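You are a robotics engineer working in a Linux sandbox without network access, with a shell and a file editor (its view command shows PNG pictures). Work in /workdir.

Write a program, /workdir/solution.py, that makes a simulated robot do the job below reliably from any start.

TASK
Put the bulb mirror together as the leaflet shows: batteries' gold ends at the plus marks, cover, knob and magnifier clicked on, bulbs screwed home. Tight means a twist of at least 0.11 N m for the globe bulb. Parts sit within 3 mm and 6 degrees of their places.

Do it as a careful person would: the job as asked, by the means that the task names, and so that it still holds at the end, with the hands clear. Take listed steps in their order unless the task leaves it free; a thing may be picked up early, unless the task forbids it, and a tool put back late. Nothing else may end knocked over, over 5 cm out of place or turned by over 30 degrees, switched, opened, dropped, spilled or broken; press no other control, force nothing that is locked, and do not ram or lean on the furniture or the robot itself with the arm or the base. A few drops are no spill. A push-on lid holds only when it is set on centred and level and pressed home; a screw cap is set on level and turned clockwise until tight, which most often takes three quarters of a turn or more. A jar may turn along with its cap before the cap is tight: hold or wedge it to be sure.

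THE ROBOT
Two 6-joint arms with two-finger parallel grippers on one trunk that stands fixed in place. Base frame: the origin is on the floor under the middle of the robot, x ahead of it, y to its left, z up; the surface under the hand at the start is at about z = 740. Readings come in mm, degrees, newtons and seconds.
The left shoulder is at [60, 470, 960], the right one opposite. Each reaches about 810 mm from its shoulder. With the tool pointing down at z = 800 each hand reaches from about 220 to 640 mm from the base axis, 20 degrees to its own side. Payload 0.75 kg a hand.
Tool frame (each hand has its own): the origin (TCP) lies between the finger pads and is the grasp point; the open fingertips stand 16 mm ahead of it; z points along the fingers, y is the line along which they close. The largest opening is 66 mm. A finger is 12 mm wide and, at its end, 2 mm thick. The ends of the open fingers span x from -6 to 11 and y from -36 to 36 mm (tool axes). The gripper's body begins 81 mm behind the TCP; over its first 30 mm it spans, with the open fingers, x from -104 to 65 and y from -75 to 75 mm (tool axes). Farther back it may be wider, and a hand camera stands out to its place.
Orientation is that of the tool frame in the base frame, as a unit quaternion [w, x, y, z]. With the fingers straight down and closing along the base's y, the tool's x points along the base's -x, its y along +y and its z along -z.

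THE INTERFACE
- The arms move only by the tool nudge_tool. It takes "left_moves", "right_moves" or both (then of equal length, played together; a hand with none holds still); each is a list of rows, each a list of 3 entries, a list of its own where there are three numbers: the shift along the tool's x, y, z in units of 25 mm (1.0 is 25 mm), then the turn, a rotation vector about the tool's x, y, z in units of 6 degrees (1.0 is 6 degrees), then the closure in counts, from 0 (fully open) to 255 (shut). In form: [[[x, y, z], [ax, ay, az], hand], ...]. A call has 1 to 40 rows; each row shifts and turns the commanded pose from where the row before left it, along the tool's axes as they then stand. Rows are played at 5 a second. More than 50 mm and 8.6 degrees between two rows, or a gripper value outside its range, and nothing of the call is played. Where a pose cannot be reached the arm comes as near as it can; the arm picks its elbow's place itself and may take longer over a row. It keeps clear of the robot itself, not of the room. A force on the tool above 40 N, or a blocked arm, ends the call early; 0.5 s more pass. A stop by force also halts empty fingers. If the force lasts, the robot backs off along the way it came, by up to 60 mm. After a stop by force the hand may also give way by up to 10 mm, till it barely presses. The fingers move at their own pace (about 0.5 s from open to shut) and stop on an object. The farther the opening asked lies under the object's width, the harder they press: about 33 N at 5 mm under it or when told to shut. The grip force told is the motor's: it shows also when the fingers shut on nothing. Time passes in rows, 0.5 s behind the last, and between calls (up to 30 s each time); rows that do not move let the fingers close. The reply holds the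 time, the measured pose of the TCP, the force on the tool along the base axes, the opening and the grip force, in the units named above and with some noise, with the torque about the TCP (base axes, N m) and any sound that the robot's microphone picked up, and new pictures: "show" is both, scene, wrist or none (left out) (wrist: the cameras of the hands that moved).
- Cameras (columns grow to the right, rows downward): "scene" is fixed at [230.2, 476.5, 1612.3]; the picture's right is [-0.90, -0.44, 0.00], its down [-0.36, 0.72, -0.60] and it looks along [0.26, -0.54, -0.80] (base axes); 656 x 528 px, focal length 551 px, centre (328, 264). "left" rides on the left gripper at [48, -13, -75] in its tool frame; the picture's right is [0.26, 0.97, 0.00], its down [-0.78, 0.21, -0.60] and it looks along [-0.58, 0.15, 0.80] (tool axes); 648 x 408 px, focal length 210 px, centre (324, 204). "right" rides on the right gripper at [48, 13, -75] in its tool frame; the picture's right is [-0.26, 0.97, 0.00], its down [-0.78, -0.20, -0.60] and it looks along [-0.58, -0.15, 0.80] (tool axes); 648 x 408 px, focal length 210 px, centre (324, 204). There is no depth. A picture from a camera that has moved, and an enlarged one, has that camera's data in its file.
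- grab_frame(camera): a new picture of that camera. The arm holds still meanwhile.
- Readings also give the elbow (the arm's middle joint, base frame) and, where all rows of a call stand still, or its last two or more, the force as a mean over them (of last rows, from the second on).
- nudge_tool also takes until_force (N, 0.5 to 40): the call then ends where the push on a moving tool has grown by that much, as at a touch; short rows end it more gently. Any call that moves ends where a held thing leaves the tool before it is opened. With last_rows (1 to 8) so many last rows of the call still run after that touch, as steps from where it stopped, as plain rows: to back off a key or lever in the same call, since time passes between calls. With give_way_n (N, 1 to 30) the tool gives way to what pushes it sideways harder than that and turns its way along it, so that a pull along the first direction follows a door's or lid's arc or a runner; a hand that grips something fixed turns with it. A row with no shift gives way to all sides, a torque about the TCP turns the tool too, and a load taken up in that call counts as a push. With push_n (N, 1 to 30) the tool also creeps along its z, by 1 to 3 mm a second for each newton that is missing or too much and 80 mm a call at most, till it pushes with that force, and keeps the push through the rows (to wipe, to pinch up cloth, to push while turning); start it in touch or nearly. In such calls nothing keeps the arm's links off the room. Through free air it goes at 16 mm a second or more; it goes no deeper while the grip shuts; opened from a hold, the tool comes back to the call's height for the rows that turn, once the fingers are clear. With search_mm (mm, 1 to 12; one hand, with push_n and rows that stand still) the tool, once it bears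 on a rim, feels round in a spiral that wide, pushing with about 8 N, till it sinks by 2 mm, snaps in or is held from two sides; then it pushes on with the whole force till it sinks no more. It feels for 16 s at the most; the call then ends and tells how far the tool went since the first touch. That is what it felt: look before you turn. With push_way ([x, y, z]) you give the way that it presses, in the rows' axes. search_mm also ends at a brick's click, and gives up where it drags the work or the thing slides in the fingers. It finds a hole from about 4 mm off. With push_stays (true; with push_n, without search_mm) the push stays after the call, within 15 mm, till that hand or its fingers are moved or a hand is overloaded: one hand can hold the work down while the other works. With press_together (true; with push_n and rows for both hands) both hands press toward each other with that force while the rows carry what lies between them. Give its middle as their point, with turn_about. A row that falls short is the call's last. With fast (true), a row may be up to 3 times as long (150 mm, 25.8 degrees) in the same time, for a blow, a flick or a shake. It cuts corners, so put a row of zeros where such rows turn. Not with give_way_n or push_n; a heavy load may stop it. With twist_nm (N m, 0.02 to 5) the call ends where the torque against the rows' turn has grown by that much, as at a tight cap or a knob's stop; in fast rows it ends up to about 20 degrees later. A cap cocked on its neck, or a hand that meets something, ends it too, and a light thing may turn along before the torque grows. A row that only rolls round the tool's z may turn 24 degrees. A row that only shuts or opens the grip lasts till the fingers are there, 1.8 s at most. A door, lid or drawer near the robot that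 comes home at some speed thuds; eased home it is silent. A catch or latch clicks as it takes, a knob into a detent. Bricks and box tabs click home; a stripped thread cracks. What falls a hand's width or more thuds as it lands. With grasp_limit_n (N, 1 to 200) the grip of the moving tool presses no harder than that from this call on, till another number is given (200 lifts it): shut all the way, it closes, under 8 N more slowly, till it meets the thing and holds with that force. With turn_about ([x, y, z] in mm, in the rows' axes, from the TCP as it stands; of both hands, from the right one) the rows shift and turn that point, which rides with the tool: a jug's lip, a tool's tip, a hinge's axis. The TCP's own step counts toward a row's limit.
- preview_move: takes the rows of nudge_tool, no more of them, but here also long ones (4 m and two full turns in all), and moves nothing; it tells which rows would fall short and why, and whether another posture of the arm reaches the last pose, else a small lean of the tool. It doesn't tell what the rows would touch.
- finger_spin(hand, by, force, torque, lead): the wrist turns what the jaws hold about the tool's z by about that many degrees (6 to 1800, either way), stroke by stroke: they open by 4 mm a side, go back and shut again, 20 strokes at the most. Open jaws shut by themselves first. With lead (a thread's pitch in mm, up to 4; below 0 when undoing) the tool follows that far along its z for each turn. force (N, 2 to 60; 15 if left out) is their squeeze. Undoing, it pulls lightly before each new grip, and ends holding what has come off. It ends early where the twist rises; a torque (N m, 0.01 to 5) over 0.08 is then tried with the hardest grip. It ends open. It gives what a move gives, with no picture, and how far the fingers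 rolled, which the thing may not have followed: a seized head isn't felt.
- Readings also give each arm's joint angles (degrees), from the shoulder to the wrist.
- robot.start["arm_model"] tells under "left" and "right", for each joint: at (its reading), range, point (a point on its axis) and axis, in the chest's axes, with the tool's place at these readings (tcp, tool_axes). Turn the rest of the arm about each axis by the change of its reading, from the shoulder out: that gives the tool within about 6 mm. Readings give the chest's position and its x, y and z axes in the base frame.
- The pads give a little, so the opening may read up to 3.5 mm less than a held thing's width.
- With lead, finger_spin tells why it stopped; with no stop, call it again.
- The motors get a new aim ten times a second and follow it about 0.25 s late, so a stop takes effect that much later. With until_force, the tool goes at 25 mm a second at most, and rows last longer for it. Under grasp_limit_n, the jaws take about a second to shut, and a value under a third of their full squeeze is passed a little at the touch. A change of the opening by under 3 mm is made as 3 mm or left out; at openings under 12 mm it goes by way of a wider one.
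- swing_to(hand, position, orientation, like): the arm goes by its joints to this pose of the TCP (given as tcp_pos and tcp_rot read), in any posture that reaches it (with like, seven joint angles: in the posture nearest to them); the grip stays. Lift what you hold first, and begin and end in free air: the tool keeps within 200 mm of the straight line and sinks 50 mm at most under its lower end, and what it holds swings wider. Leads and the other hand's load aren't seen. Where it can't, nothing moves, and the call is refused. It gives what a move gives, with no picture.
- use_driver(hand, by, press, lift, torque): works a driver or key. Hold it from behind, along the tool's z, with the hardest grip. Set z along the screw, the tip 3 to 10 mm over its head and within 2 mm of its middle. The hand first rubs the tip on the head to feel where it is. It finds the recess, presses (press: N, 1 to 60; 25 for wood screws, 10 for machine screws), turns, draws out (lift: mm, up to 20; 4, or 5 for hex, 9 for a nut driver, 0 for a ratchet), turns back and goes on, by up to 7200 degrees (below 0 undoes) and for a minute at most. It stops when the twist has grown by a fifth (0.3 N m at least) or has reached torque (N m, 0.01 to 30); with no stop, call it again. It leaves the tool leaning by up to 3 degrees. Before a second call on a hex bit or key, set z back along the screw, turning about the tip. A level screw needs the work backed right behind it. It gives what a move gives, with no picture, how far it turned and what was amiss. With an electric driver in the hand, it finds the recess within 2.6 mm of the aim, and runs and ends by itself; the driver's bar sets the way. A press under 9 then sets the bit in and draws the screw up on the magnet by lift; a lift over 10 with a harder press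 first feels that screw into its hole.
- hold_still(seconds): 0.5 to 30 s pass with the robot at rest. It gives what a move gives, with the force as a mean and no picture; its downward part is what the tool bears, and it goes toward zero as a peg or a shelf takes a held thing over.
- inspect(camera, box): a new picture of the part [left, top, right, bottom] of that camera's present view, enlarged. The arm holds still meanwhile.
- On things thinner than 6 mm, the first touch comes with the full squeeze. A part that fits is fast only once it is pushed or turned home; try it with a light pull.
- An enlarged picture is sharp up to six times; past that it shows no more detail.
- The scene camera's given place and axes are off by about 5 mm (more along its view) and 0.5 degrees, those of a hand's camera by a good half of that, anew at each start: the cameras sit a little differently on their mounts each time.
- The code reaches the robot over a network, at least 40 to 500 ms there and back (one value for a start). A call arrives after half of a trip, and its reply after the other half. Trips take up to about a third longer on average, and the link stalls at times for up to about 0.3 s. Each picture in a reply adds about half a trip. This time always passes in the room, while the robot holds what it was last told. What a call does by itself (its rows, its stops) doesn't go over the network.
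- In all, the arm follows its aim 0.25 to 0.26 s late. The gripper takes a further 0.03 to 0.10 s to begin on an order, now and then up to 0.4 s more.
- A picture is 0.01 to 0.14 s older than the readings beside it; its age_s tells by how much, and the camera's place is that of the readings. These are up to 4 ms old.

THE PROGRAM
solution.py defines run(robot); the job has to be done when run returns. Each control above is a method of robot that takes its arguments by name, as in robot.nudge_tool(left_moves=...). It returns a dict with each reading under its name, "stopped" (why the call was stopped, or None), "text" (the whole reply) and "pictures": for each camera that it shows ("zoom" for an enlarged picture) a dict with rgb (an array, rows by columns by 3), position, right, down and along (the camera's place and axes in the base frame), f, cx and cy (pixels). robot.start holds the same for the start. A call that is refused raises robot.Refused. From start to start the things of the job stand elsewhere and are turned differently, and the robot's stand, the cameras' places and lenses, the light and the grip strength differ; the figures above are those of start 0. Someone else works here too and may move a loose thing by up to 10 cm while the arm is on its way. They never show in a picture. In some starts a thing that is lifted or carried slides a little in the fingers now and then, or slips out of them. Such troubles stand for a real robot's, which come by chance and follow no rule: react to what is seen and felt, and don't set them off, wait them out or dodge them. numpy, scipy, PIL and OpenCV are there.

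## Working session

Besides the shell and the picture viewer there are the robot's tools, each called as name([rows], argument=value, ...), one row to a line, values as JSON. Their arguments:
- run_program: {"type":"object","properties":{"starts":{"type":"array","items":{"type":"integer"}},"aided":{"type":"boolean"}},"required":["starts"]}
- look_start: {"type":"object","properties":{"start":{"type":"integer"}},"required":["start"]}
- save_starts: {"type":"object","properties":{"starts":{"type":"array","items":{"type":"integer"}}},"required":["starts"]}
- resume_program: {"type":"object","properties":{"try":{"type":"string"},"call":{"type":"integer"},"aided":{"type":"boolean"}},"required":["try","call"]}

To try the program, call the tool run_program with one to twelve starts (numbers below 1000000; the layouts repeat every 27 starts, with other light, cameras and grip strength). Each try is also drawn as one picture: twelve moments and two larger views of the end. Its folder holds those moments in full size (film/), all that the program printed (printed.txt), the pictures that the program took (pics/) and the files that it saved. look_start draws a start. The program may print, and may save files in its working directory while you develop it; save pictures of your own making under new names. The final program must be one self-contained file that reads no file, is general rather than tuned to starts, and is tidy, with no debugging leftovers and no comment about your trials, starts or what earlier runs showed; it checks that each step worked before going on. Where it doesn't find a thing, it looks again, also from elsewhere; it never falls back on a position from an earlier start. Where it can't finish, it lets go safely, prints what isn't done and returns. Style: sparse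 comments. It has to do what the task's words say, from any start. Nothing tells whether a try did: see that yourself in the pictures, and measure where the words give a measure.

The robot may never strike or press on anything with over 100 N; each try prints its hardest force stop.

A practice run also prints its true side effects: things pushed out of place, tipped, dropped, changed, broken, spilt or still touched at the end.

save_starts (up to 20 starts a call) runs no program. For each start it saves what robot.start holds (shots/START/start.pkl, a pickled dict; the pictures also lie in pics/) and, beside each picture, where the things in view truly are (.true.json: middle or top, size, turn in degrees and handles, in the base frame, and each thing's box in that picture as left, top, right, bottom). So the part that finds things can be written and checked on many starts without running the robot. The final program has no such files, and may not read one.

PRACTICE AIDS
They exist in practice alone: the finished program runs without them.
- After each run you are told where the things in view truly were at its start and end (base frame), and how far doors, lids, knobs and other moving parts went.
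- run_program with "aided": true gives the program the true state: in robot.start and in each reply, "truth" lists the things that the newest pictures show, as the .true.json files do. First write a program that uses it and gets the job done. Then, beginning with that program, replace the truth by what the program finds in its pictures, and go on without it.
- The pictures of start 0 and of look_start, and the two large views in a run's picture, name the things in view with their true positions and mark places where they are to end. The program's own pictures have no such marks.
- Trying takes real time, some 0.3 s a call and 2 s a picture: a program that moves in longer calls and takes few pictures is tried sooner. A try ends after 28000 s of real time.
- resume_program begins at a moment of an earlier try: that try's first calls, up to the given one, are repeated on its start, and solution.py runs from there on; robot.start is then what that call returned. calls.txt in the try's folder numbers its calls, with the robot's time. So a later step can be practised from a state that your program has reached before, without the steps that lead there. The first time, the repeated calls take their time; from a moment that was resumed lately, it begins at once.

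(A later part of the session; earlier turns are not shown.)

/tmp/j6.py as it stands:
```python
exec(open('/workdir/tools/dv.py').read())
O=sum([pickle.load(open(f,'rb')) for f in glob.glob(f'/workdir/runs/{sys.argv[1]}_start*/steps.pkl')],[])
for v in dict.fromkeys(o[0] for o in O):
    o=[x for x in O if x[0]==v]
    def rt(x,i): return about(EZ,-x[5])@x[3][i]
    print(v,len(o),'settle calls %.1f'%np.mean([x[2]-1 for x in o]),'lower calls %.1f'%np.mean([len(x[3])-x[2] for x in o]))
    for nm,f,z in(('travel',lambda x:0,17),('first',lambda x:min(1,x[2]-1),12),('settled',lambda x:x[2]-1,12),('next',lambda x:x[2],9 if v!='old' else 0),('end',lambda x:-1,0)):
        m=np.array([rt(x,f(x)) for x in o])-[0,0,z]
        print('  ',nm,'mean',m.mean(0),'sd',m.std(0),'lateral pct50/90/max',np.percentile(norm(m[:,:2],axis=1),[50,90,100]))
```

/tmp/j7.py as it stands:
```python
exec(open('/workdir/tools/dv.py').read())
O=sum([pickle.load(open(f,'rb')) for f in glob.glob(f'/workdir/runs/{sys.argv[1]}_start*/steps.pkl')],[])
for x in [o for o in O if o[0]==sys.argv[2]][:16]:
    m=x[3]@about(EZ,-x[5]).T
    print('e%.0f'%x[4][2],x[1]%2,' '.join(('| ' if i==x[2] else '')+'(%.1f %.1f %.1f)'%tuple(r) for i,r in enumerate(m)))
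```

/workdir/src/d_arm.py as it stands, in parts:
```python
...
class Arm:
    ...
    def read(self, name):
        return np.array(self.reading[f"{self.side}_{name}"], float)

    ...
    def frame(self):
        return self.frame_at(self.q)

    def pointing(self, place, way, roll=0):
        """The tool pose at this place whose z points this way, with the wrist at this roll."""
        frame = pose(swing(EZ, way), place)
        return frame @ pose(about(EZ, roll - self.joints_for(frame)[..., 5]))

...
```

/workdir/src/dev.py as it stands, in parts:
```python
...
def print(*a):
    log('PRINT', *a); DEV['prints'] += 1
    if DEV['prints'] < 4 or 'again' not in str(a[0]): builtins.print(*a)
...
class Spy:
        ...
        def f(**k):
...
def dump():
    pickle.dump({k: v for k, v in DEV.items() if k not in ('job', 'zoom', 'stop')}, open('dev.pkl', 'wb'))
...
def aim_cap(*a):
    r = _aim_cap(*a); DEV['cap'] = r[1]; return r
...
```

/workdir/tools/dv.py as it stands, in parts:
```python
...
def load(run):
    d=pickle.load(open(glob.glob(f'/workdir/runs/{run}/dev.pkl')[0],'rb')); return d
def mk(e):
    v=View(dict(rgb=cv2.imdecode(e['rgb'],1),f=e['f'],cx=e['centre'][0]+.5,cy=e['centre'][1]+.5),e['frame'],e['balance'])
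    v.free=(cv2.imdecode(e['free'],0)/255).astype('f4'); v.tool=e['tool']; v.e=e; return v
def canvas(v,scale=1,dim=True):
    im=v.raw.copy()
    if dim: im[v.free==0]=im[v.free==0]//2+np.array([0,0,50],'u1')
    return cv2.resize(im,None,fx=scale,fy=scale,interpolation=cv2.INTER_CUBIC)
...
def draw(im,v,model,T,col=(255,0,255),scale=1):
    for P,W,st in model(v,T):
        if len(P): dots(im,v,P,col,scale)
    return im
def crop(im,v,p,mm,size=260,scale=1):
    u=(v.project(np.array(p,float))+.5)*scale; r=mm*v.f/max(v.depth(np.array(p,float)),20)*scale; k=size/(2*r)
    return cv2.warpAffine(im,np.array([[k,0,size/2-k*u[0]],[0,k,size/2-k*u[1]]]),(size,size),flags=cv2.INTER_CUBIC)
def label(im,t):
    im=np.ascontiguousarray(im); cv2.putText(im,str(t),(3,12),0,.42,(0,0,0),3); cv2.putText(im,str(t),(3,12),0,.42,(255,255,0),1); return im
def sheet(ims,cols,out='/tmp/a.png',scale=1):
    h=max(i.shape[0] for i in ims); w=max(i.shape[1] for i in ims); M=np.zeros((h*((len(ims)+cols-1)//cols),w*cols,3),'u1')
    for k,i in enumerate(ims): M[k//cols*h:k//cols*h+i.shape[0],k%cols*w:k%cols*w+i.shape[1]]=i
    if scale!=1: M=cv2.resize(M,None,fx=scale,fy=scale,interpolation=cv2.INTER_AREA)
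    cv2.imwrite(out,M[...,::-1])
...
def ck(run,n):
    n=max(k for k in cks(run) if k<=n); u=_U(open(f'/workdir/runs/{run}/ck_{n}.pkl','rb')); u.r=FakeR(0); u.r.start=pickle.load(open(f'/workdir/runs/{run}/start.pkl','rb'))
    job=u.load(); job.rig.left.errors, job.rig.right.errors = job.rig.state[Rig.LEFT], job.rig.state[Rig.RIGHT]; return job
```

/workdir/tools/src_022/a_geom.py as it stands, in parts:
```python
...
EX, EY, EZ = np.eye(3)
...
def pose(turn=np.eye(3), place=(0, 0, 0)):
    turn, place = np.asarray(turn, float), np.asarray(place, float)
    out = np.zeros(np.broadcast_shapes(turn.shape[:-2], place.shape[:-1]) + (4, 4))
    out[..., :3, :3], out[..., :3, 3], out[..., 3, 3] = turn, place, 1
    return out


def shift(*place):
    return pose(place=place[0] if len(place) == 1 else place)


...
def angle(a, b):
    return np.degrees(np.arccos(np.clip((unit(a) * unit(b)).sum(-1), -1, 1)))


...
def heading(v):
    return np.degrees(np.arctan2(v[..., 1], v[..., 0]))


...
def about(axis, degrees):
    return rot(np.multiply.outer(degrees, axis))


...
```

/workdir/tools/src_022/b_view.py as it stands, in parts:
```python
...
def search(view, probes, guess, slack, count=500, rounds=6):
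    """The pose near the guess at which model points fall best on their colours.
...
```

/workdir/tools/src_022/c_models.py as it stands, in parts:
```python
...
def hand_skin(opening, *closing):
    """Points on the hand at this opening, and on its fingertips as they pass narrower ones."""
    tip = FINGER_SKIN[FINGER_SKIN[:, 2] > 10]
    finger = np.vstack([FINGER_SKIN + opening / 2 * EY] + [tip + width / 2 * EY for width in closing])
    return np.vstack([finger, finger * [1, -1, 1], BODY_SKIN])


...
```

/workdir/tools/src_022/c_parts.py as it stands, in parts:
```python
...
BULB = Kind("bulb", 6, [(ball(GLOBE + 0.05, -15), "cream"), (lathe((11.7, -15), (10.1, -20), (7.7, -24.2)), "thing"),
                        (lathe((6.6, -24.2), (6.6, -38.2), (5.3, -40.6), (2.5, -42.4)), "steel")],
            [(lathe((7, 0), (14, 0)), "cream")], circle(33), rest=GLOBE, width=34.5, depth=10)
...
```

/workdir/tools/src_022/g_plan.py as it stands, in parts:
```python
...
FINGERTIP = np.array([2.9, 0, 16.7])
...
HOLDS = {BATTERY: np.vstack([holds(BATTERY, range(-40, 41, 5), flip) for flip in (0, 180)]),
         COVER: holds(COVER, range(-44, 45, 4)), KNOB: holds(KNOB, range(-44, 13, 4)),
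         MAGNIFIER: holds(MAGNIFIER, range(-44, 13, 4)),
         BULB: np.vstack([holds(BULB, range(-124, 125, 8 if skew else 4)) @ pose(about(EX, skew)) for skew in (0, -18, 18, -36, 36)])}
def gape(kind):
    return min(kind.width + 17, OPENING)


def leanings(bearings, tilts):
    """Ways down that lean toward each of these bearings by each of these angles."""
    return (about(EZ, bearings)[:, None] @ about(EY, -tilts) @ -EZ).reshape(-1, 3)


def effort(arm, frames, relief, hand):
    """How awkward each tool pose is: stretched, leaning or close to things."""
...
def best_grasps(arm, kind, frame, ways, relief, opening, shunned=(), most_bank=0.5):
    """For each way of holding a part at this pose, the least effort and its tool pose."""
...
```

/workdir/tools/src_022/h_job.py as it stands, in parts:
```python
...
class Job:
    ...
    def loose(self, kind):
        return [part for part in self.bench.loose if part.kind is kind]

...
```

```bash
cd /workdir && python /tmp/j6.py 025; python /tmp/j7.py 025 new.65 | head -9
```

```text
new.4 26 settle calls 4.0 lower calls 3.0
   travel mean [0.84 0.25 8.65] sd [0.81 0.66 0.77] lateral pct50/90/max [1.31 1.81 2.05]
   first mean [ 0.84  0.21 10.3 ] sd [0.74 0.71 0.88] lateral pct50/90/max [1.29 1.83 2.02]
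   settled mean [ 0.17 -0.03 -0.02] sd [0.5  0.41 0.73] lateral pct50/90/max [0.55 0.93 1.49]
   next mean [-0.    0.02 -1.1 ] sd [0.49 0.49 0.41] lateral pct50/90/max [0.58 0.96 1.65]
   end mean [ 0.11 -0.01 -0.11] sd [0.71 0.67 0.88] lateral pct50/90/max [0.78 1.52 1.98]
new.65 26 settle calls 4.0 lower calls 3.0
   travel mean [1.62 0.52 8.69] sd [1.   0.68 1.24] lateral pct50/90/max [1.84 3.   3.22]
   first mean [ 1.7   0.49 10.32] sd [1.02 0.79 1.19] lateral pct50/90/max [1.98 3.16 3.44]
   settled mean [0.   0.18 0.08] sd [0.5  0.45 0.61] lateral pct50/90/max [0.63 0.96 1.74]
   next mean [-0.27 -0.08 -1.07] sd [0.58 0.49 0.9 ] lateral pct50/90/max [0.69 1.19 1.56]
   end mean [ 0.04 -0.15  0.02] sd [0.69 0.69 0.71] lateral pct50/90/max [0.84 1.37 1.54]
e111 0 (1.3 0.2 26.4) (1.5 0.1 23.6) (0.2 -0.2 19.7) (0.1 -0.3 14.9) (-0.5 0.7 11.8) | (-0.7 0.0 7.8) (-0.4 0.3 3.6) (-0.3 0.5 -0.5)
e121 1 (-1.3 0.7 25.4) (-1.0 0.9 23.6) (-0.7 0.2 17.2) (0.3 -0.2 14.9) (1.6 -0.7 13.3) | (0.7 0.1 9.8) (0.6 0.4 5.3) (0.1 0.7 1.4)
e119 0 (1.3 1.0 28.2) (0.6 0.3 24.3) (1.1 0.3 19.6) (0.7 0.0 15.9) (0.1 0.2 12.4) | (-0.6 -0.2 7.9) (-1.2 -0.2 2.9) (-1.3 -0.2 -2.3)
e113 1 (1.8 -0.2 27.3) (2.2 -0.1 23.3) (0.8 -0.4 19.5) (-0.2 -0.3 15.6) (-0.5 0.5 11.4) | (-1.1 0.4 8.2) (-0.6 0.6 4.9) (-0.3 1.0 0.5)
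e119 0 (0.7 -0.3 26.6) (0.4 -0.3 23.4) (0.1 -0.5 19.3) (-0.3 0.3 16.4) (0.2 1.2 12.2) | (0.3 0.4 7.8) (-0.1 0.5 3.4) (0.5 0.5 -1.2)
e93 1 (1.6 0.3 25.5) (1.4 0.5 22.9) (1.1 -0.5 18.8) (0.1 -0.4 16.0) (-0.1 0.7 11.5) | (-0.5 0.1 7.6) (-0.8 -0.0 3.6) (-1.2 -0.2 -0.2)
e111 0 (1.2 1.4 27.3) (1.0 0.8 23.3) (0.6 0.6 19.5) (0.1 0.6 14.9) (0.1 -0.6 11.3) | (-1.5 -0.3 4.7) (0.4 0.1 3.9) (0.4 0.5 0.3)
e100 1 (0.8 0.8 24.1) (0.6 0.5 21.2) (1.3 0.5 19.3) (0.6 0.3 16.4) (0.1 0.2 12.0) | (0.1 0.0 7.8) (0.4 0.1 4.2) (0.8 0.3 0.8)
e113 0 (1.6 0.9 25.9) (1.9 1.0 22.8) (0.9 0.8 19.0) (0.7 0.6 16.2) (-0.2 -0.4 12.0) | (-0.3 -0.5 8.4) (-0.9 -0.7 4.1) (-1.1 -0.7 -0.7)
```

```bash
cd /workdir && for r in 022_start16 022_start1; do echo == $r; grep -v " loose\| mirror [lr]" runs/$r/log.txt | awk '/INSERT (left|right) battery/{f=1} /FETCH cover/{f=0} f' | cut -c1-175 | grep -v "bear1[07]\|bear2[38]\|pickup\|FETCH" | head -62; done
```

```text
== 022_start16
[69 214] INSERT left battery 2
[71 218] fit battery held share 0.85 hits 64 change [-0.1 0.1 0.3 0.1 -0. 0.1] true-est [-2.4 0.7 0.4] tilt 11/1
[75 224] settle x3 z 791.0 elbow 142 tilt 20 off [-0.1 0.4 -0.6] F [1. -1.3 -0.5] w 12.9
[77 227] bear6 from z 780.0 off [0.2 0.3 -0.9] F [5.2 -7.6 7.1] w 12.9
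[78 228] text: nudge_tool heard: snap
[78 228] bear12 from z 779.1 off [-0.1 0.8 -3.2] F [5.7 -7.3 10.7] w 12.9
[81 232] PRESS_HOME battery 2
[84 236] fit battery share 0.81 hits 99 change [0. -1.9 -0.2 3.3 -0.3 3.3] true-est [0.4 1.3 -3.3] tilt 12/2
[87 241] fit battery share 0.98 hits 124 change [0. 0.1 -0. 0.5 0.1 1. ] true-est [-1.8 0.7 0.6] tilt 0/0
[92 250] settle x2 z 759.6 elbow 105 tilt 15 off [-0.8 -0. -0.8] F [-1.3 1.5 1.6] w 29.7
[95 253] fit battery held share 0.92 hits 69 change [-0. 0.1 -0.1 -0.4 -0.2 1. ] true-est [-2.7 1.3 0.6] tilt 1/0
[95 253] INSERT left battery 1
[97 257] fit battery held share 0.95 hits 71 change [-0. 0.2 0.2 0.4 -0.2 0.4] true-est [-1.8 0.6 0. ] tilt 0/0
[103 266] settle x5 z 791.0 elbow 130 tilt 15 off [-0.4 -1.9 -0.3] F [4.1 -5.6 -2.6] w 12.9
[105 269] bear6 from z 779.9 off [0.4 0.5 -0.8] F [0.5 0.7 6.3] w 12.9
[106 270] text: nudge_tool heard: snap
[106 270] bear12 from z 779.1 off [0.3 1.2 -3.1] F [6.5 -9.1 8.4] w 12.9
[109 274] PRESS_HOME battery 1
[112 278] fit battery share 0.84 hits 105 change [0. -1.9 0.2 2.2 -0.7 2.5] true-est [-0.1 0.9 -2.5] tilt 0/2
== 022_start1
[66 227] INSERT left battery 2
[68 235] fit battery held share 0.71 hits 69 change [-0. 0.8 -0.3 0.1 0.1 -0.4] true-est [3.3 0.2 1.4] tilt 9/1
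[70 240] settle x1 z 791.0 elbow 125 tilt 12 off [-0.2 0.5 -0.5] F [0.4 -0.7 1.2] w 13.0
[72 244] bear6 from z 780.6 off [-1.4 0.2 -2.5] F [1.9 -5.2 8.8] w 13.0
[73 245] text: nudge_tool heard: snap
[73 245] bear12 from z 778.2 off [-1.4 0.3 -1.7] F [1.7 -5.6 12.2] w 13.0
[76 250] PRESS_HOME battery 2
[79 255] fit battery share 0.91 hits 117 change [-0. 1.5 -0.3 -0.1 -0. 0.4] true-est [2.6 0.5 -0.4] tilt 11/1
[82 264] fit battery share 0.99 hits 111 change [0. -0.1 0.1 -0.3 -0.1 0.5] true-est [-0.6 2.1 0.7] tilt 11/0
[87 274] settle x2 z 759.4 elbow 84 tilt 15 off [0.5 -0.7 1. ] F [-1.1 -0.1 1.6] w 29.5
[90 278] fit battery held share 0.93 hits 63 change [-0. 0.5 0.3 -0.3 -0.1 1.5] true-est [0.1 2.5 0.3] tilt 12/0
[90 278] INSERT left battery 1
[92 284] fit battery held share 0.82 hits 55 change [0. 1.7 0.3 -0.8 -0.1 0.8] true-est [3.3 0. -0.9] tilt 12/2
[97 293] settle x4 z 791.0 elbow 143 tilt 17 off [-0.2 0. -1.6] F [5.3 -9.6 -1.2] w 13.0
[99 296] bear6 from z 781.6 off [-0.3 0.1 -0.5] F [0. 0.4 10.2] w 13.0
[100 298] bear12 from z 781.0 off [-0.4 0.4 -0.4] F [-0.4 1. 14.5] w 13.0
[103 303] PRESS_HOME battery 1
[106 308] settle x1 z 793.0 elbow 142 tilt 17 off [-0.7 0. 0.9] F [1.4 -1.3 2. ] w 0.0
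[112 318] bear33 from z 788.2 off [-0.1 -0. -0. ] F [4. -7.4 35.1] w 0.0
[116 324] fit battery share 0.85 hits 98 change [-0. -9.2 -0.2 -4.6 -0.4 7.6] true-est [3. -3.6 -4.6] tilt 16/9
[116 324] PRINT battery 1 does not sit right; trying again
[116 324] PRINT the battery cannot be reached; trying again
[116 324] SURVEY battery
[129 392] SEARCH_ROUND left 
[132 406] PULL_MIRROR right [391.9 -76.3 -97.6]
[139 440] settle x1 z 787.0 elbow 85 tilt 0 off [0.2 -0.2 2.3] F [0.3 1. 2.2] w 43.6
[148 464] fit battery share 0.00 hits 0 change [-0. -0. 0. 0. 0. 0.] true-est [8.4 38.4 8.1] tilt 16/0
[148 464] PRINT the battery is not where it was; trying again
[152 480] fit battery share 0.93 hits 115 change [-0. -11.3 1. -0.8 1.5 9.2] true-est [2.9 -0. -0.9] tilt 16/11
[152 480] PRINT the battery cannot be reached by the right hand; trying again
[152 480] PULL_MIRROR right [395.1 -106.3 -92.2]
[158 506] settle x2 z 787.0 elbow 81 tilt 0 off [0.3 0.1 0.3] F [2.5 1.8 0. ] w 43.6
[166 523] fit battery share 0.56 hits 59 change [0. -6.3 0.1 -8.8 -1.5 7.3] true-est [6.9 8.8 -11.3] tilt 11/18
[170 533] settle x1 z 799.1 elbow 115 tilt 13 off [-0.1 0.4 -1. ] F [0.5 2. 1.1] w 29.5
[173 538] PRINT the right hand missed its grip; trying again
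[176 542] fit battery share 0.74 hits 94 change [-0. -11. 0.1 1.7 0.1 8. ] true-est [4.1 1.2 0.1] tilt 16/11
[176 542] PRINT the battery cannot be reached by the right hand; trying again
[176 542] PRINT the battery cannot be reached; trying again
[179 559] fit battery share 0.90 hits 112 change [-0. 6.4 5.1 -9.5 3. -3.3] true-est [2.8 1.3 -5.3] tilt 9/11
[179 559] PRINT the battery cannot be reached by the right hand; trying again
[179 559] PULL_MIRROR right [395.2 -91.1 -95. ]
[185 581] settle x2 z 787.0 elbow 78 tilt 0 off [-1. -0. 0.6] F [-1. -0.3 1.4] w 43.9
[190 592] PULL_MIRROR right [393.9 -103.8 -92.7]
[195 610] settle x1 z 787.0 elbow 79 tilt 0 off [0.2 -0.1 1. ] F [-2.5 -3.3 1.9] w 43.9
[202 629] PRINT the battery has been moved; trying again
[202 629] PULL_MIRROR right [396.1 -82.2 -85.7]
[207 652] settle x1 z 787.0 elbow 105 tilt 0 off [0.2 -0.1 -1.1] F [-1.9 -0.9 1.1] w 43.9
[212 664] PULL_MIRROR left [395.8 -95. -86.1]
[220 692] settle x3 z 787.5 elbow 133 tilt 5 off [0.9 -0.9 -0. ] F [2.8 -2.9 0.8] w 43.9
[225 704] PULL_MIRROR right [395.4 -87.1 -89.9]
[233 732] settle x3 z 787.0 elbow 83 tilt 0 off [1.3 1.6 1.6] F [3.6 3.5 -3.7] w 43.9
[238 744] PULL_MIRROR right [396.8 -80. -87.7]
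[244 765] settle x2 z 787.0 elbow 94 tilt 0 off [-0.7 0.2 -0.4] F [0.2 0. -1.8] w 44.3
[249 777] PULL_MIRROR right [396.5 -81.9 -88.2]
[254 795] settle x1 z 787.0 elbow 114 tilt 0 off [-0.4 -0.5 -2.1] F [-2.7 -1.7 0.9] w 43.9
[262 812] fit battery share 0.85 hits 90 change [0. -8.6 -2.1 0.4 -0.8 9.4] true-est [3.9 0.5 -1.5] tilt 16/9
[262 812] PRINT the battery cannot be reached by the right hand; trying again
[262 812] PRINT the battery cannot be reached; trying again
[265 827] fit battery share 0.63 hits 58 change [0. 5.4 5.3 -11.5 -4.1 2.2] true-est [3.3 8.3 -5.3] tilt 10/6
[269 842] settle x1 z 793.4 elbow 104 tilt 5 off [0.3 0.2 -0.5] F [-1.8 -3.4 1.8] w 29.9
[271 846] text: nudge_tool heard: pop
[272 846] fit battery held share 0.80 hits 63 change [-0. 9. -1.7 -6.8 0.3 -4.3] true-est [3.6 2.7 -0.6] tilt 10/9
```

```bash
cd /workdir && python tools/ins.py 020 battery knob magnifier 2>&1 | cut -c1-120 | sed 's/! did not click/!/g' | head -75; python tools/ins.py 022 knob magnifier bulb | cut -c1-120
```

```text
battery
  0/67L e129 t5 m0.5 4.9>3.6 SNAP 3.7>-0.3 |P
  0/90L e138 t15 m0.9 3.9>3.0 SNAP 3.0>-0.6 |P
  2/68L e123 t1 m0.5 4.2>3.6 3.6>1.8 SNAP |P
  2/94L e121 t15 m1.0 5.2>4.0 4.0>3.9 |P 8 14 19 24 !t where it was |P 8 14 19 24 ! |P 8 14 19 24
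  3/77L e141 t20 m0.4 3.7>1.3 SNAP 1.3>-0.8 |P
  3/104L e136 t10 m0.5 4.0>0.5 SNAP 0.5>-1.4 |P
  4/67R e147 t16 m0.5 4.5>4.4 4.5>1.6 SNAP |P
  4/109R e95 t25 m0.7 SNAP 3.4>1.1 |P
  5/115L stop ! the left hand
  5/130L e128 t15 m1.6 15.8>15.9 stop "eard: thud" ! did not enter
  5/143L e107 t35 m0.6 2.3>2.6 2.6>2.9 |P SNAP 8
  6/70L e123 t5 m0.2 4.3>3.1 SNAP 3.1>-0.3 |P
  6/96L e131 t14 m0.6 4.1>3.8 3.8>2.3 SNAP |P
  7/72L e124 t1 m0.6 4.2>2.5 SNAP 2.5>-0.1 |P
  7/120L e123 t14 m0.2 5.4>4.1 SNAP 4.1>1.1 |P
  8/70R e85 t10 m0.7 4.1>3.9 3.9>2.0 |P SNAP 8
  8/129R e87 t10 m0.6 4.4>4.2 4.2>2.6 |P 8 SNAP 14
  9/79L e133 t10 m0.7 4.4>1.7 1.7>1.5 |P SNAP 8
  9/111L e127 t1 m0.6 SNAP 4.7>2.4 |P
  10/87L e126 t16 m1.4 4.8>4.0 SNAP 4.0>0.0 |P
  10/117L e122 t38 m0.9 SNAP 2.6>0.7 |P
  11/57R e132 t31 m0.6 3.0>1.9 SNAP 1.9>-0.8 |P
  11/91R e66 t30 m1.8 3.0>2.6 2.6>2.4 |P SNAP 8
  12/72R e66 t40 m0.5 5.7>2.7 2.7>1.4 |P 8 14 19 24 ! |P 8 14 19 24 ! |P 8 14 19 SNAP 24
  12/152R e75 t10 m0.7 3.4>3.2 3.2>3.2 |P 8 14 19 24 SNAP ! |P 8 14 19 24 ! |P 8 14 19 24 ! 
knob
  0/145R e94 t18 m0.6 0.1>-0.6 -0.6>-2.1 |P 8 SNAP 14
  3/188R e126 t2 m0.9 -3.5>-6.5 -6.4>-6.7 |P 8 14 19 stop 24 !t where it was |P 8 14 19 stop 24 !t where it was |P 8 14 
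  4/189R e117 t26 m0.7 0.6>0.2 0.2>0.1 |P SNAP 8
  6/147R e80 t2 m0.1 1.0>0.3 0.3>0.1 |P 8 SNAP 14
  7/175R e78 t10 m0.2 1.0>0.7 0.7>0.7 |P 8 14 19 SNAP 24
  8/195R e114 t2 m1.7 0.7>0.0 0.0>-0.8 |P 8 SNAP 14
  9/164R e107 t9 m2.3 5.6>2.7 2.7>0.0 |P 8 14 SNAP 19
  10/185R e88 t10 m0.4 6.2>3.7 3.7>1.1 |P 8 14 19 24 ! |P 8 14 SNAP 19
  11/171R e114 t7 m0.6 5.9>1.0 SNAP 1.1>-1.2 |P
  12/299R e105 t13 m0.5 -0.1>-0.5 -0.5>-0.6 |P 8 14 19 24 ! |P 8 14 19 24
magnifier
  0/184R e106 t4 m0.4 0.8>0.4 0.5>-0.4 |P 8 14 SNAP 19
  4/218R e117 t3 m0.3 1.3>1.0 SNAP 1.0>-0.1 |P
  6/183R e110 t5 m0.1 0.9>0.3 0.3>-1.3 |P 8 SNAP 14
  7/245R e111 t3 m0.8 1.0>0.5 0.5>-0.1 SNAP |P
  8/231R e124 t5 m0.5 1.0>0.7 0.7>0.5 |P 8 SNAP 14
  9/201R e118 t10 m0.4 7.6>1.4 1.3>0.4 |P SNAP 8
  10/228R e121 t1 m0.5 0.6>0.4 0.4>0.0 |P 8 SNAP 14
  11/198R e125 t1 m0.5 1.3>1.0 1.0>0.0 |P 8 14 19 SNAP 24
  12/343R e120 t0 m1.4 0.1>-0.5 -0.5>-1.1 |P 8 SNAP 14
knob
  16/155R e123 t6 m0.4 0.5>0.4 0.4>0.1 |P 10 SNAP 17
magnifier
  16/188R e113 t0 m0.4 1.5>-0.3 -0.2>-0.6 |P 10 17 SNAP 23
bulb
  16/221R e124 t27 m0.6 -0.3>-0.4
  16/278R e103 t41 m0.6 6.3>1.3
  16/333R e92 t40 m0.4 -0.5>-0.5
  16/412L e98 t32 m0.6 1.1>0.3
  16/473L e124 t43 m3.0 8.3>8.3 8.3>8.3 ! did not enter
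  16/499L e114 t32 m0.3 8.2>8.2 8.1>8.0 ! did not enter
  16/508L e115 t33 m3.0 6.3>4.8 4.8>3.6
  16/679L e128 t41 m0.7 2.0>-0.9
```

```bash
cd /workdir && awk -F'[][ ]' '$2>=552 && $2<=690' runs/022_start16/log.txt | grep -v " mirror [lr]" | cut -c1-165 | head -70
```

```text
[552 1176] text: nudge_tool stopped in row 5 (right hand): the torque grew by the amount asked
[552 1176] rolled 14 of 36 twist -0.14 g 19.3 tilt 4
[558 1184] fit bulb share 0.99 hits 105 change [0. -0. 0.1 0. 0.5 -5.7] true-est [-1.7 -0.1 -0.3] tilt 1/0
[558 1184] FETCH right bulb 1
[558 1184] pickup right bulb 1 cost 10.8 left [724.7 310.5 759.5] tilt 51 q [-24. 79. 145. 60. 46. -83.]
[561 1197] loose bu(725,311)
[562 1197] fit bulb share 0.60 hits 77 change [-1. -0.2 -0. 1. -2.2 -1.8] true-est [-18.4 12.7 0.3] tilt 72/73
[562 1197] pickup right bulb 1 cost 21.5 left [726.5 312.4 758.1] tilt 53 q [-25. 79. 142. 66. 44. 51.]
[566 1211] PRINT the left hand missed its grip; trying again
[566 1211] FETCH right bulb 1
[566 1211] pickup right bulb 1 cost 23.5 left [726.5 312.4 758.1] tilt 53 q [-25. 79. 142. 66. 44. 51.]
[566 1211] ROLL_OUT left 
[568 1221] loose bu(751,326) bu(727,312)
[569 1221] fit bulb share 0.00 hits 0 change [-0. 0. -0. 0. 0. 0.] true-est [2.6 22.7 0.3] tilt 72/73
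[569 1221] PRINT the bulb is not where it was; trying again
[569 1221] FETCH right bulb 1
[569 1221] pickup right bulb 1 cost 99.5 right [751. 325.9 757.6] tilt 53 q [41. 93. 178. 52. 78. 45.]
[569 1221] ROLL_OUT left 
[572 1236] loose bu(751,326)
[573 1236] fit bulb share 0.68 hits 120 change [-0.9 -1. -0. -0.1 0.2 0.1] true-est [-2.5 0.2 0.7] tilt 72/73
[577 1244] settle x2 z 782.7 elbow 141 tilt 56 off [-0.2 1.9 -3.1] F [6.2 -3.2 -3.4] w 0.0
[580 1250] SEARCH_ROUND left 
[582 1256] loose bu(749,325)
[582 1256] loose bu(749,325)
[582 1256] FETCH right bulb 1
[582 1256] pickup right bulb 1 cost 99.5 right [749.3 324.5 757.3] tilt 52 q [41. 93. 178. 50. 77. 46.]
[582 1256] ROLL_OUT left 
[584 1266] loose bu(749,325)
[585 1266] fit bulb share 0.64 hits 112 change [-1.5 0.4 -0. -0.1 0.1 -0. ] true-est [-3.1 0.1 1.1] tilt 73/73
[589 1273] settle x2 z 782.2 elbow 141 tilt 56 off [0.5 1.9 -0.8] F [8.4 -4. -3.9] w 0.0
[592 1280] SEARCH_ROUND left 
[594 1285] loose bu(748,325)
[594 1285] loose bu(748,325)
[594 1285] FETCH right bulb 1
[594 1285] pickup right bulb 1 cost 99.5 right [748.5 325.1 757.9] tilt 57 q [40. 94. 178. 56. 75. 46.]
[594 1285] PRINT the bulb cannot be reached; trying again
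[594 1285] FETCH right bulb 1
[594 1285] SURVEY bulb
[596 1315] loose 
[597 1318] loose 
[598 1322] loose 
[599 1325] loose 
[602 1337] loose 
[603 1342] loose 
[604 1349] loose 
[605 1356] loose 
[607 1360] loose bu(750,323)
[607 1360] pickup right bulb 1 cost 99.5 right [749.9 323.5 758.8] tilt 53 q [41. 93. 178. 52. 73. 47.]
[607 1360] ROLL_OUT left 
[609 1371] loose bu(748,325)
[610 1371] fit bulb share 0.62 hits 109 change [-1.5 0.2 0. -0.1 0. -0.1] true-est [-1.8 -0.3 1. ] tilt 73/73
[613 1377] settle x1 z 782.2 elbow 140 tilt 56 off [-0.1 -1. 1.4] F [-4.6 2.3 2.5] w 0.0
[616 1384] SEARCH_ROUND left 
[618 1390] loose bu(748,326)
[618 1390] loose bu(748,326)
[618 1390] FETCH right bulb 1
[618 1390] pickup right bulb 1 cost 99.5 right [748.4 325.9 757.7] tilt 50 q [41. 93. 178. 49. 75. 45.]
[618 1390] ROLL_OUT left 
[620 1397] loose bu(748,326)
[621 1397] fit bulb share 0.69 hits 120 change [-1.6 0.5 0. -0.3 0.1 -0. ] true-est [-2.4 0. 1.1] tilt 73/73
[624 1404] settle x1 z 782.2 elbow 139 tilt 56 off [-0.6 -0.4 0.6] F [-6.9 2.3 2.1] w 0.0
[627 1411] SEARCH_ROUND left 
[629 1416] loose bu(747,326)
[629 1416] loose bu(747,326)
[629 1416] FETCH right bulb 1
[629 1416] pickup right bulb 1 cost 99.5 right [747.4 326.4 757.8] tilt 50 q [41. 93. 178. 49. 75. 45.]
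[629 1416] ROLL_OUT left 
[632 1431] loose bu(747,326)
[633 1431] fit bulb share 0.63 hits 113 change [-0.8 -2.7 -0. 0.3 0.1 0.2] true-est [-2.7 0.7 0.5] tilt 72/71
[637 1439] settle x2 z 783.3 elbow 147 tilt 48 off [-0.2 -1.8 -1.1] F [-7.9 3.3 1.9] w 0.0
```

```bash
cd /workdir && awk -F'[][ ]' '$2>=638 && $2<=690' runs/022_start16/log.txt | grep -v " mirror [lr]" | cut -c1-165 | head -24; cat > /tmp/v1.py <<'EOF'
exec(open('/workdir/tools/dv.py').read())
d=load('022_start16'); ims=[]
for e in d['views']:
    if e['n'] in (561,562,568,572,573,582,585,632,642,643) and e['tag'] in('observe','part'):
        v=mk(e); im=canvas(v)
        if e['tag']=='part': draw(im,v,BULB.edges,e['fit'])
        ims.append(label(crop(im,v,[742,325,758],85 if e['tag']=='observe' else 55,300),f"{e['n']} {e['tag']}"))
sheet(ims[:8],4)
for n,name,k,r in d['rec']:
    if 563<=n<=566 or 577<=n<=580: print(n,name,r.get('left_tcp_pos'),r.get('left_wrist_force'),r.get('left_width'),r['stopped'])
print([ (t['name'],t['centre'],t['yaw']) for t in d['views'][-1]['truth'] if 'tray' in t['name'] or 'tub' in t['name']])
EOF
python /tmp/v1.py
```

```text
[640 1446] SEARCH_ROUND left 
[642 1451] loose bu(734,313)
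[642 1451] loose bu(734,313)
[642 1451] FETCH right bulb 1
[642 1451] pickup right bulb 1 cost 18.7 left [733.9 312.9 757.6] tilt 57 q [-24. 80. 141. 74. 41. -59.]
[642 1451] ROLL_OUT left 
[644 1461] loose bu(733,314)
[645 1461] fit bulb share 0.49 hits 90 change [-2.1 1.6 -0. 0.4 0.5 0.1] true-est [-2.8 -0.7 -0.1] tilt 73/77
[649 1468] settle x2 z 782.6 elbow 140 tilt 52 off [0.5 -1.6 1.2] F [3.2 -1.6 -0.6] w 0.0
[652 1476] SEARCH_ROUND left 
[654 1482] loose bu(676,309)
[654 1482] loose bu(676,309)
[654 1482] FETCH right bulb 1
[654 1482] pickup right bulb 1 cost 6.6 left [675.8 308.8 759.2] tilt 33 q [-24. 74. 143. 37. 57. 109.]
[656 1492] loose bu(675,309)
[657 1492] fit bulb share 0.82 hits 138 change [0.4 -0. 0. -0. 0. 0. ] true-est [-2.2 0.5 1.4] tilt 72/69
[657 1492] pickup right bulb 1 cost 7.8 left [675.4 309.1 757.8] tilt 34 q [-25. 75. 142. 39. 57. 105.]
[661 1501] settle x1 z 764.6 elbow 142 tilt 34 off [0.3 -0.4 -0.6] F [-2.6 1.1 1.5] w 51.8
[664 1505] fit bulb held share 0.79 hits 116 change [1. 0.4 -0.5 -0.3 0.2 -0.5] true-est [-2. 0.8 1.1] tilt 72/69
[664 1505] cap score 1.71 change [-0.6 -2.8 -1.9] true-est [-2.1 1. 0.4] tilt 72/72
[664 1505] INSERT left right bulb 1
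[664 1505] LAY_DOWN left 
[668 1516] FETCH right bulb 1
[668 1516] pickup right bulb 1 cost 1.5 left [415.5 445.3 759.1] tilt 36 q [-15. 54. 98. 21. 78. 24.]
563 nudge_tool [671.7, 280.3, 827.7] [-3.4, 2.0, 1.5] 51.2 None
564 nudge_tool [719.6, 307.2, 794.2] [-7.1, 2.0, 1.8] 51.2 None
565 nudge_tool [727.4, 306.2, 789.6] [-9.6, 5.7, 14.1] 50.8 None
566 nudge_tool [725.5, 303.1, 822.3] [8.1, -3.9, -2.6] 51.2 None
577 nudge_tool [743.9, 326.3, 793.9] [6.2, -3.2, -3.4] 0.0 None
578 nudge_tool [746.7, 321.0, 792.1] [-1.6, 1.7, 4.5] 0.0 None
579 nudge_tool [712.4, 299.6, 786.1] [7.0, -3.0, -3.3] 0.0 None
580 nudge_tool [712.7, 297.2, 816.0] [7.1, -3.1, -3.6] 0.0 None
[('bulb tray', [524.0, -409.0, 749.0], -92.0), ('battery tray', [525.0, 231.0, 749.0], -90.0), ('wash tub', [690.0, 520.0, 785.0], -90.0)]
```

View /tmp/a.png

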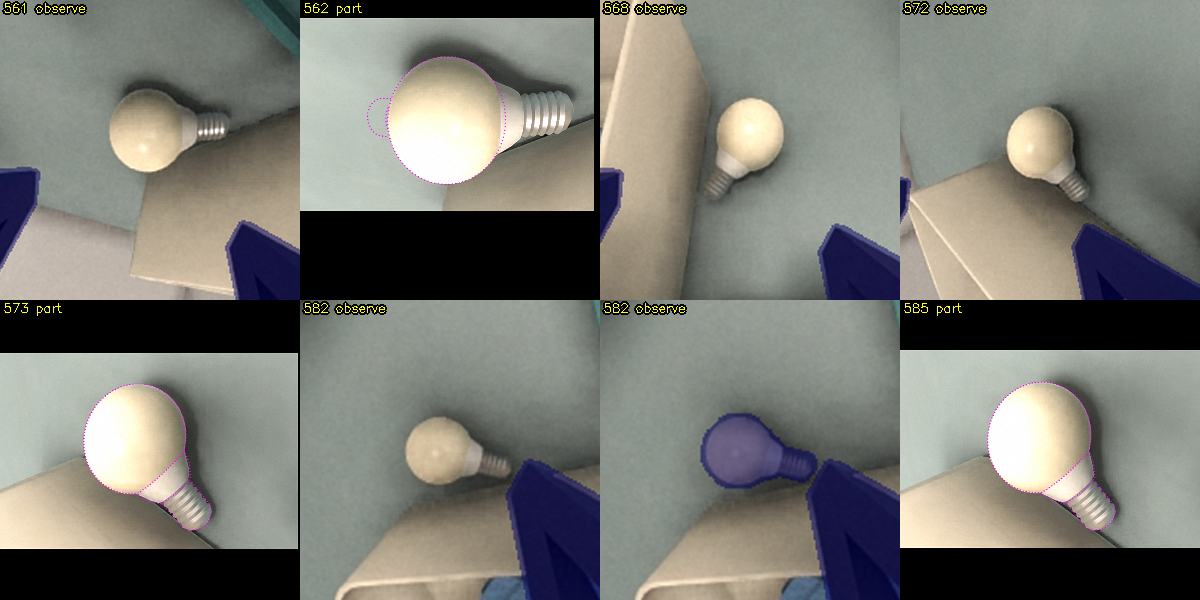

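```bash
cd /workdir && cat tools/plansim.py | head -60; cat > /tmp/s1.py <<'EOF'
exec(open('/workdir/tools/dv.py').read())
job=ck('022_start16',582); b=job.bench; P=job.planner; arm=job.rig.left
part=b.loose[0]; print(part.place,heading(part.pose[:3,2]))
relief=b.relief(but=part)
def opts(frame):
    place=frame[:3,3]
    print('at',place,'axis',heading(frame[:3,2]).round(),'grip',best_grasps(arm,BULB,frame,HOLDS[BULB],relief,gape(BULB))[0].min().round(1))
    ways = leanings(heading(place - arm.shoulder) + np.arange(-45, 46, 6), np.arange(0, 70, 4))
    turns = np.vstack([arm.pointing(place, ways, roll)[:, :3, :3] for roll in range(-160, 161, 12)])
    for h in range(-180,-59,20):
        d=about(EZ,h)@EX; out=[]
        for z,up in((13,19),(13,14),(15,11),(6,22)):
            tips=place+z*EZ+np.outer([-up,25],d); fr=pose(turns[:,None],tips)@shift(-FINGERTIP)
            out.append(effort(arm,fr,relief,hand_skin(0)).max(1).min())
        after=shift(35*d)@frame
        print('  dir',h,np.round(out,1),'grip after',best_grasps(arm,BULB,after,HOLDS[BULB],relief,gape(BULB))[0].min().round(1))
opts(part.pose)
def lying(c,yaw): 
    T=pose(about(EZ,yaw)@about(EY,73),[*c,759]); return T@shift(0,0,11.5*0)
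for e in load('022_start1')['views']:
    if e['tag']=='observe': pass
j1=ck('022_start1',66); p=[p for p in j1.bench.loose if p.kind is BULB and p.place[0]>700][0]; opts(p.pose)
j2=ck('022_start16',558); p=j2.bench.loose[0]; print(p.place); opts(p.pose); opts(pose(about(EZ,180)@p.pose[:3,:3],p.place))
EOF
python /tmp/s1.py
```

```text
exec(open('/workdir/tools/dv.py').read())
B=pickle.load(open('/workdir/tools/benches.pkl','rb'))
KN={k.name:k for k in KINDS}
def bench_of(k):
    e=B[k]; rig=Rig(FakeR(k)); rig.state[:]=e['state']; b=Bench(rig)
    b.loose=[Part(KN[n],T,bl) for n,T,bl in e['loose']]; b.trays=e['trays']; b.edge=e['edge']; m=cv2.morphologyEx((e['strange']>800).astype('u1'),cv2.MORPH_OPEN,disc(20)); b.strange=cv2.dilate(e['strange']*m,disc(5)); return b
def tilt(T): return angle(T[:3,2],-EZ)
if __name__=='__main__':
  for k in map(int,sys.argv[1:]):
    b=bench_of(k); rig=b.rig; P=Planner(b); t0=time.time(); out=[f'start {k} edge {b.edge:.0f} M {rig.state[42:].round()}']
    try:
      for step in b.steps:
        for _ in range(4):
            c=P.pull_into_reach(step)
            if not c: break
            rig.state[42:]=c[2]; out.append(f'PULL {c[0].side[0]} t{tilt(c[1][0]):.0f} -> {c[2].round()} d={P.discomfort(c[2][None],step)[0]:.1f}')
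        for seat in sorted(step,key=lambda s:-P.stretch(P.entry(s)[:3,3]).min()):
            for _ in range(4):
                parts=[p for p in b.loose if p.kind is seat.kind]
                tot,arm,part,G=P.pickup(seat,parts,rig.arms)
                c=tot>8 and seat.kind is BULB and P.stroke(part)
                if c: out.append(f'STROKE {tot:.0f} {part.place.round()}->{c[2][:3,3].round()} t{tilt(c[1][0]):.0f} e{effort(c[0],c[1],b.relief(but=part),hand_skin(0)).round(1)}'); part.pose=c[2]; continue
                if tot>11:
                    c=P.pull_aside(step,seat,parts,tot)
                    if c: rig.state[42:]=c[2]; out.append(f'ASIDE {tot:.0f} {c[0].side[0]} -> {c[2].round()}'); continue
                if tot>=HOPELESS: raise Trouble(f'no way {seat.name} {[p.place.round() for p in parts]}')
                cp=effort(arm,G[None],b.relief(but=part),hand_skin(gape(part.kind)))[0]
                b.loose.remove(part); arm.load=Part(part.kind,inv(G)@part.pose)
                c,F=P.fitting(arm,seat,arm.load.pose[None],b.relief())
                if c[0]>5:
                    c2,F2=P.laying(arm,seat)
                    if c2<c[0]:
                        b.loose.append(Part(part.kind,F2@arm.load.pose)); arm.load=None; out.append(f'[relay {part.kind.name} {arm.side[0]} {cp:.1f}/{c2:.1f} {part.place[:2].round()}->{F2[:2,3].round()}]'); continue
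                s=f'{seat.kind.name[:2]}{arm.side[0].upper()} {cp:.0f}/{c[0]:.0f} t{tilt(F[0]):.0f}'
                arm.load=None; seat.filled=True
                if seat.kind is BULB:
                    a,w=P.screwing(seat); s+=f' s{a.side[0]}{angle(w,-EZ):.0f}'
                seat.done=True; out.append(s); break
            else: raise Trouble('loop')
    except Trouble as e: out.append('TROUBLE '+str(e))
    print(' | '.join(out),f'{time.time()-t0:.0f}s',flush=True)
[749.28 324.51 757.31] -40.12999022383351
at [749.28 324.51 757.31] axis -40.0 grip 99.0
  dir -180 [12.3  6.5  5.1 99. ] grip after 99.0
  dir -160 [99.   6.7  6.3 99. ] grip after 13.6
  dir -140 [99.  10.4  6.  99. ] grip after 7.0
  dir -120 [99. 99.  7. 99.] grip after 8.6
  dir -100 [99.  99.  12.7 99. ] grip after 10.4
  dir -80 [99. 99. 99. 99.] grip after 99.0
  dir -60 [99. 99. 99. 99.] grip after 99.0
at [764.26 312.01 758.97] axis -23.0 grip 99.0
  dir -180 [99.  99.   8.9 99. ] grip after 14.3
  dir -160 [99.  99.   5.5 99. ] grip after 11.5
  dir -140 [99.  99.   6.6 99. ] grip after 5.9
  dir -120 [99.  99.   6.6 99. ] grip after 7.6
  dir -100 [99.  99.  12.3 99. ] grip after 99.0
  dir -80 [99. 99. 99. 99.] grip after 99.0
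  dir -60 [99. 99. 99. 99.] grip after 99.0
[724.71 310.55 759.49]
at [724.71 310.55 759.49] axis 168.0 grip 6.2
  dir -180 [2.5 2.1 1.8 3.2] grip after 3.0
  dir -160 [2.7 2.4 2.  3.8] grip after 2.4
  dir -140 [2.9 2.3 2.  3.3] grip after 2.2
  dir -120 [2.7 2.4 1.9 3.7] grip after 2.2
  dir -100 [2.4 2.1 1.9 4. ] grip after 2.8
  dir -80 [3.3 2.4 1.9 4.9] grip after 4.4
  dir -60 [3.4 2.9 2.5 4.2] grip after 6.7
at [724.71 310.55 759.49] axis -12.0 grip 11.3
  dir -180 [2.5 2.1 1.8 3.2] grip after 3.0
  dir -160 [2.7 2.4 2.  3.8] grip after 2.1
  dir -140 [2.9 2.3 2.  3.3] grip after 2.0
  dir -120 [2.7 2.4 1.9 3.7] grip after 2.2
  dir -100 [2.4 2.1 1.9 4. ] grip after 3.4
  dir -80 [3.3 2.4 1.9 4.9] grip after 5.2
  dir -60 [3.4 2.9 2.5 4.2] grip after 6.5
```

```bash
cd /workdir && grep -h "fit bulb share" runs/02[02]_start*/log.txt | grep -v "tilt [0-9]/[0-9]$" | python -c "
import sys,re,numpy as np
n=0
for l in sys.stdin:
    m=re.search(r'share (\S+) .*true-est \[(\S+) +(\S+) +(\S+?) ?\] tilt (\d+)/(\d+)',l)
    if not m or int(m[5])<30: continue
    n+=1; d=np.hypot(float(m[2]),float(m[3]))
    if d>6 or float(m[1])<.6: print(l.strip()[:150])
print(n)
"; sed -n '/def zoom/,/^    def [a-z_]*(self/p' src/e_rig.py; sed -n '/def layer/,/^    def [a-z_]*(self/p' src/b_view.py | head -50
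```

```text
[281 595] fit bulb share 0.83 hits 137 change [0.5 -1.2 -0. 0.1 0.1 -0.1] true-est [-6. -0.4 -0. ] tilt 82/82
[472 970] fit bulb share 0.78 hits 130 change [0.3 -0. -0. 0.6 -0.1 -0.3] true-est [-6.8 0.7 0.3] tilt 72/69
[434 724] fit bulb share 0.73 hits 125 change [0.9 -0. -0. 0.4 -0. -0.2] true-est [3. 5.3 0.9] tilt 72/69
[635 1145] fit bulb share 0.48 hits 89 change [2.7 3.1 -0. 0.5 -0.1 0.5] true-est [-1.6 3.7 -2.4] tilt 80/90
[726 1327] fit bulb share 0.74 hits 136 change [-0.2 -2.5 -0. 0.9 0.3 0.1] true-est [4. 5.4 2.4] tilt 72/69
[579 1129] fit bulb share 0.59 hits 109 change [2.2 1.5 0. -0.3 -0.3 1.6] true-est [1.3 1.2 -1.7] tilt 90/97
[610 1218] fit bulb share 0.53 hits 97 change [0.7 1.1 0. 0.3 0. 0. ] true-est [-2. -0.6 -0.3] tilt 72/73
[415 766] fit bulb share 0.56 hits 102 change [1.1 0.3 -0. 1. -0.1 0.1] true-est [-2.6 0.9 -1. ] tilt 72/74
[617 1155] fit bulb share 0.54 hits 97 change [3. -0.6 0. 0.3 -0.2 0.2] true-est [-0.3 -4. -0.1] tilt 72/72
[562 1197] fit bulb share 0.60 hits 77 change [-1. -0.2 -0. 1. -2.2 -1.8] true-est [-18.4 12.7 0.3] tilt 72/73
[569 1221] fit bulb share 0.00 hits 0 change [-0. 0. -0. 0. 0. 0.] true-est [2.6 22.7 0.3] tilt 72/73
[645 1461] fit bulb share 0.49 hits 90 change [-2.1 1.6 -0. 0.4 0.5 0.1] true-est [-2.8 -0.7 -0.1] tilt 73/77
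89
    def zoom(self, arm, points, most=6):
        """An enlarged picture that holds these points, from a hand's camera or, with no arm, the scene's."""
        name = arm.side if arm else "scene"
        whole = View(self.robot.start["pictures"][name], arm.frame @ arm.mount if arm else None)
        pixels, size = whole.project(points), np.array([whole.width, whole.height])
        half = size / 2 * np.clip((np.ptp(pixels, axis=0) / size).max(), 1 / most, 1)
        middle = np.clip((pixels.min(0) + pixels.max(0)) / 2, half, size - half)
        window = [int(v) for v in np.r_[middle - half, middle + half].round()]
        picture = self.robot.inspect(camera=name, box=window)["pictures"]["zoom"]
        return self.hand_view(arm, picture) if arm else self.scene_view(picture)

    def fit_mirror(self, view, least=0.72):
    def layer(self, colour):
        if colour not in self.layers:
            self.layers[colour] = self.likeness(colour, self.image).astype("f4")
        return self.layers[colour]

    def scale(self, point):
```

```bash
cd /workdir && cat > /tmp/b1.py <<'EOF'
exec(open('/workdir/tools/dv.py').read())
import os
E=[]
for run in ('020_start0','020_start6','020_start7','020_start9','020_start10','020_start11','020_start12','022_start16'):
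    E+=[dict(e,run=run) for e in load(run)['views'] if e['tag']=='part' and e['kind']=='bulb' and not e['held'] and e['fit'][2,2]<0.9]
pickle.dump(E,open('/workdir/tools/lyingviews.pkl','wb')); print(len(E))
out=[]
for e in E:
    v=mk(e); T=e['fit']; t0=time.time()
    tries=[aim_cap(v,pose(about(EZ,yaw)@T[:3,:3],T[:3,3])) for yaw in range(0,360,30)]
    sc=np.array([s for _,s in tries]); a=np.array([angle(f[:3,2],T[:3,2]) for f,_ in tries])
    out.append(f"{e['run'][-2:]}/{e['n']} {sc[0]:.2f} a{a[0]:.0f} other {sc[a>20].max():.2f}@{a[a>20][sc[a>20].argmax()]:.0f} v{angle(v.eye-T[:3,3],T[:3,2]):.0f}")
print(' | '.join(out),time.time()-t0)
EOF
python /tmp/b1.py
```

```text
75
t0/281 1.63 a1 other 1.05@40 v56 | t0/411 1.72 a2 other 0.74@65 v60 | t0/472 1.80 a2 other 0.62@111 v58 | t0/535 1.88 a2 other 1.23@49 v58 | t0/546 1.60 a3 other 0.84@119 v88 | t0/556 1.46 a0 other 1.22@100 v87 | t0/573 1.86 a2 other 0.49@139 v62 | t0/588 1.74 a2 other 0.38@147 v62 | t6/208 1.75 a2 other 0.90@47 v58 | t6/267 1.76 a1 other 0.48@113 v57 | t6/324 2.00 a2 other 0.75@80 v63 | t6/334 1.94 a2 other 0.82@78 v66 | t6/344 1.33 a1 other 1.05@41 v44 | t6/357 1.71 a5 other 0.89@86 v75 | t6/423 1.49 a2 other 1.03@59 v49 | t6/433 1.81 a4 other 0.76@116 v69 | t6/496 1.75 a3 other 1.07@65 v64 | t6/558 1.70 a5 other 0.76@137 v66 | t6/568 1.39 a11 other 0.73@119 v84 | t6/586 1.43 a5 other 0.65@106 v69 | t6/602 1.93 a2 other 0.60@90 v58 | t7/264 2.12 a3 other 0.56@158 v62 | t7/389 2.04 a4 other 0.61@119 v70 | t7/405 1.55 a0 other 0.86@40 v49 | t7/469 1.77 a1 other 1.06@43 v55 | t7/529 1.92 a4 other 1.12@79 v88 | t7/610 1.57 a5 other 1.36@102 v99 | t7/626 1.65 a1 other 0.49@102 v57 | t9/310 1.97 a2 other 0.85@45 v61 | t9/368 1.92 a2 other 0.67@149 v61 | t9/378 1.96 a2 other 0.72@21 v61 | t9/437 1.32 a10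 other 0.89@20 v90 | t9/453 1.55 a1 other 0.87@40 v48 | t9/559 1.49 a12 other 1.16@109 v81 | t9/617 1.44 a2 other 0.85@96 v110 | t9/631 1.69 a1 other 0.57@129 v50 | 10/364 1.75 a5 other 1.14@23 v70 | 10/380 1.37 a1 other 0.91@42 v48 | 10/440 1.71 a2 other 0.88@76 v57 | 10/450 1.82 a2 other 0.96@20 v59 | 10/460 1.85 a2 other 0.77@75 v60 | 10/537 1.59 a10 other 1.09@114 v81 | 10/555 1.75 a2 other 1.22@42 v55 | 10/613 1.22 a4 other 1.27@95 v85 | 10/630 1.26 a0 other 0.80@30 v40 | 11/289 1.68 a1 other 0.94@43 v48 | 11/345 1.54 a0 other 0.83@92 v47 | 11/405 1.81 a4 other 0.96@103 v88 | 11/422 1.60 a1 other 0.46@57 v50 | 12/434 1.96 a2 other 1.09@35 v60 | 12/497 1.58 a2 other 0.63@96 v57 | 12/513 1.44 a0 other 0.91@41 v44 | 12/539 2.10 a2 other 1.24@65 v65 | 12/559 1.64 a1 other 0.83@65 v51 | 12/576 1.69 a1 other 0.88@51 v54 | 12/635 1.39 a6 other 0.86@172 v135 | 12/651 1.87 a1 other 0.89@61 v53 | 12/726 1.60 a5 other 0.94@72 v91 | 12/740 1.55 a0 other 0.43@154 v47 | 16/271 1.60 a1 other 0.86@39 v53 | 16/325 1.80 a1 other 0.80@53 v58 | 16/388 1.84 a3 other 0.86@110 v97 | 16/404 1.66 a1 other 0.85@39 v49 | 16/463 1.96 a3 other 1.22@118 v81 | 16/492 1.68 a1 other 0.49@153 v49 | 16/562 0.78 a3 other 2.00@117 v40 | 16/569 0.38 a17 other 1.00@91 v48 | 16/573 1.85 a2 other 0.87@126 v89 | 16/585 1.89 a1 other 0.89@65 v87 | 16/610 1.85 a1 other 0.92@123 v87 | 16/621 1.82 a1 other 0.91@42 v88 | 16/633 1.78 a3 other 0.87@104 v100 | 16/645 1.77 a6 other 1.38@21 v98 | 16/657 1.85 a2 other 0.90@59 v59 | 16/671 1.62 a2 other 0.85@63 v54 0.3976857662200928
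```

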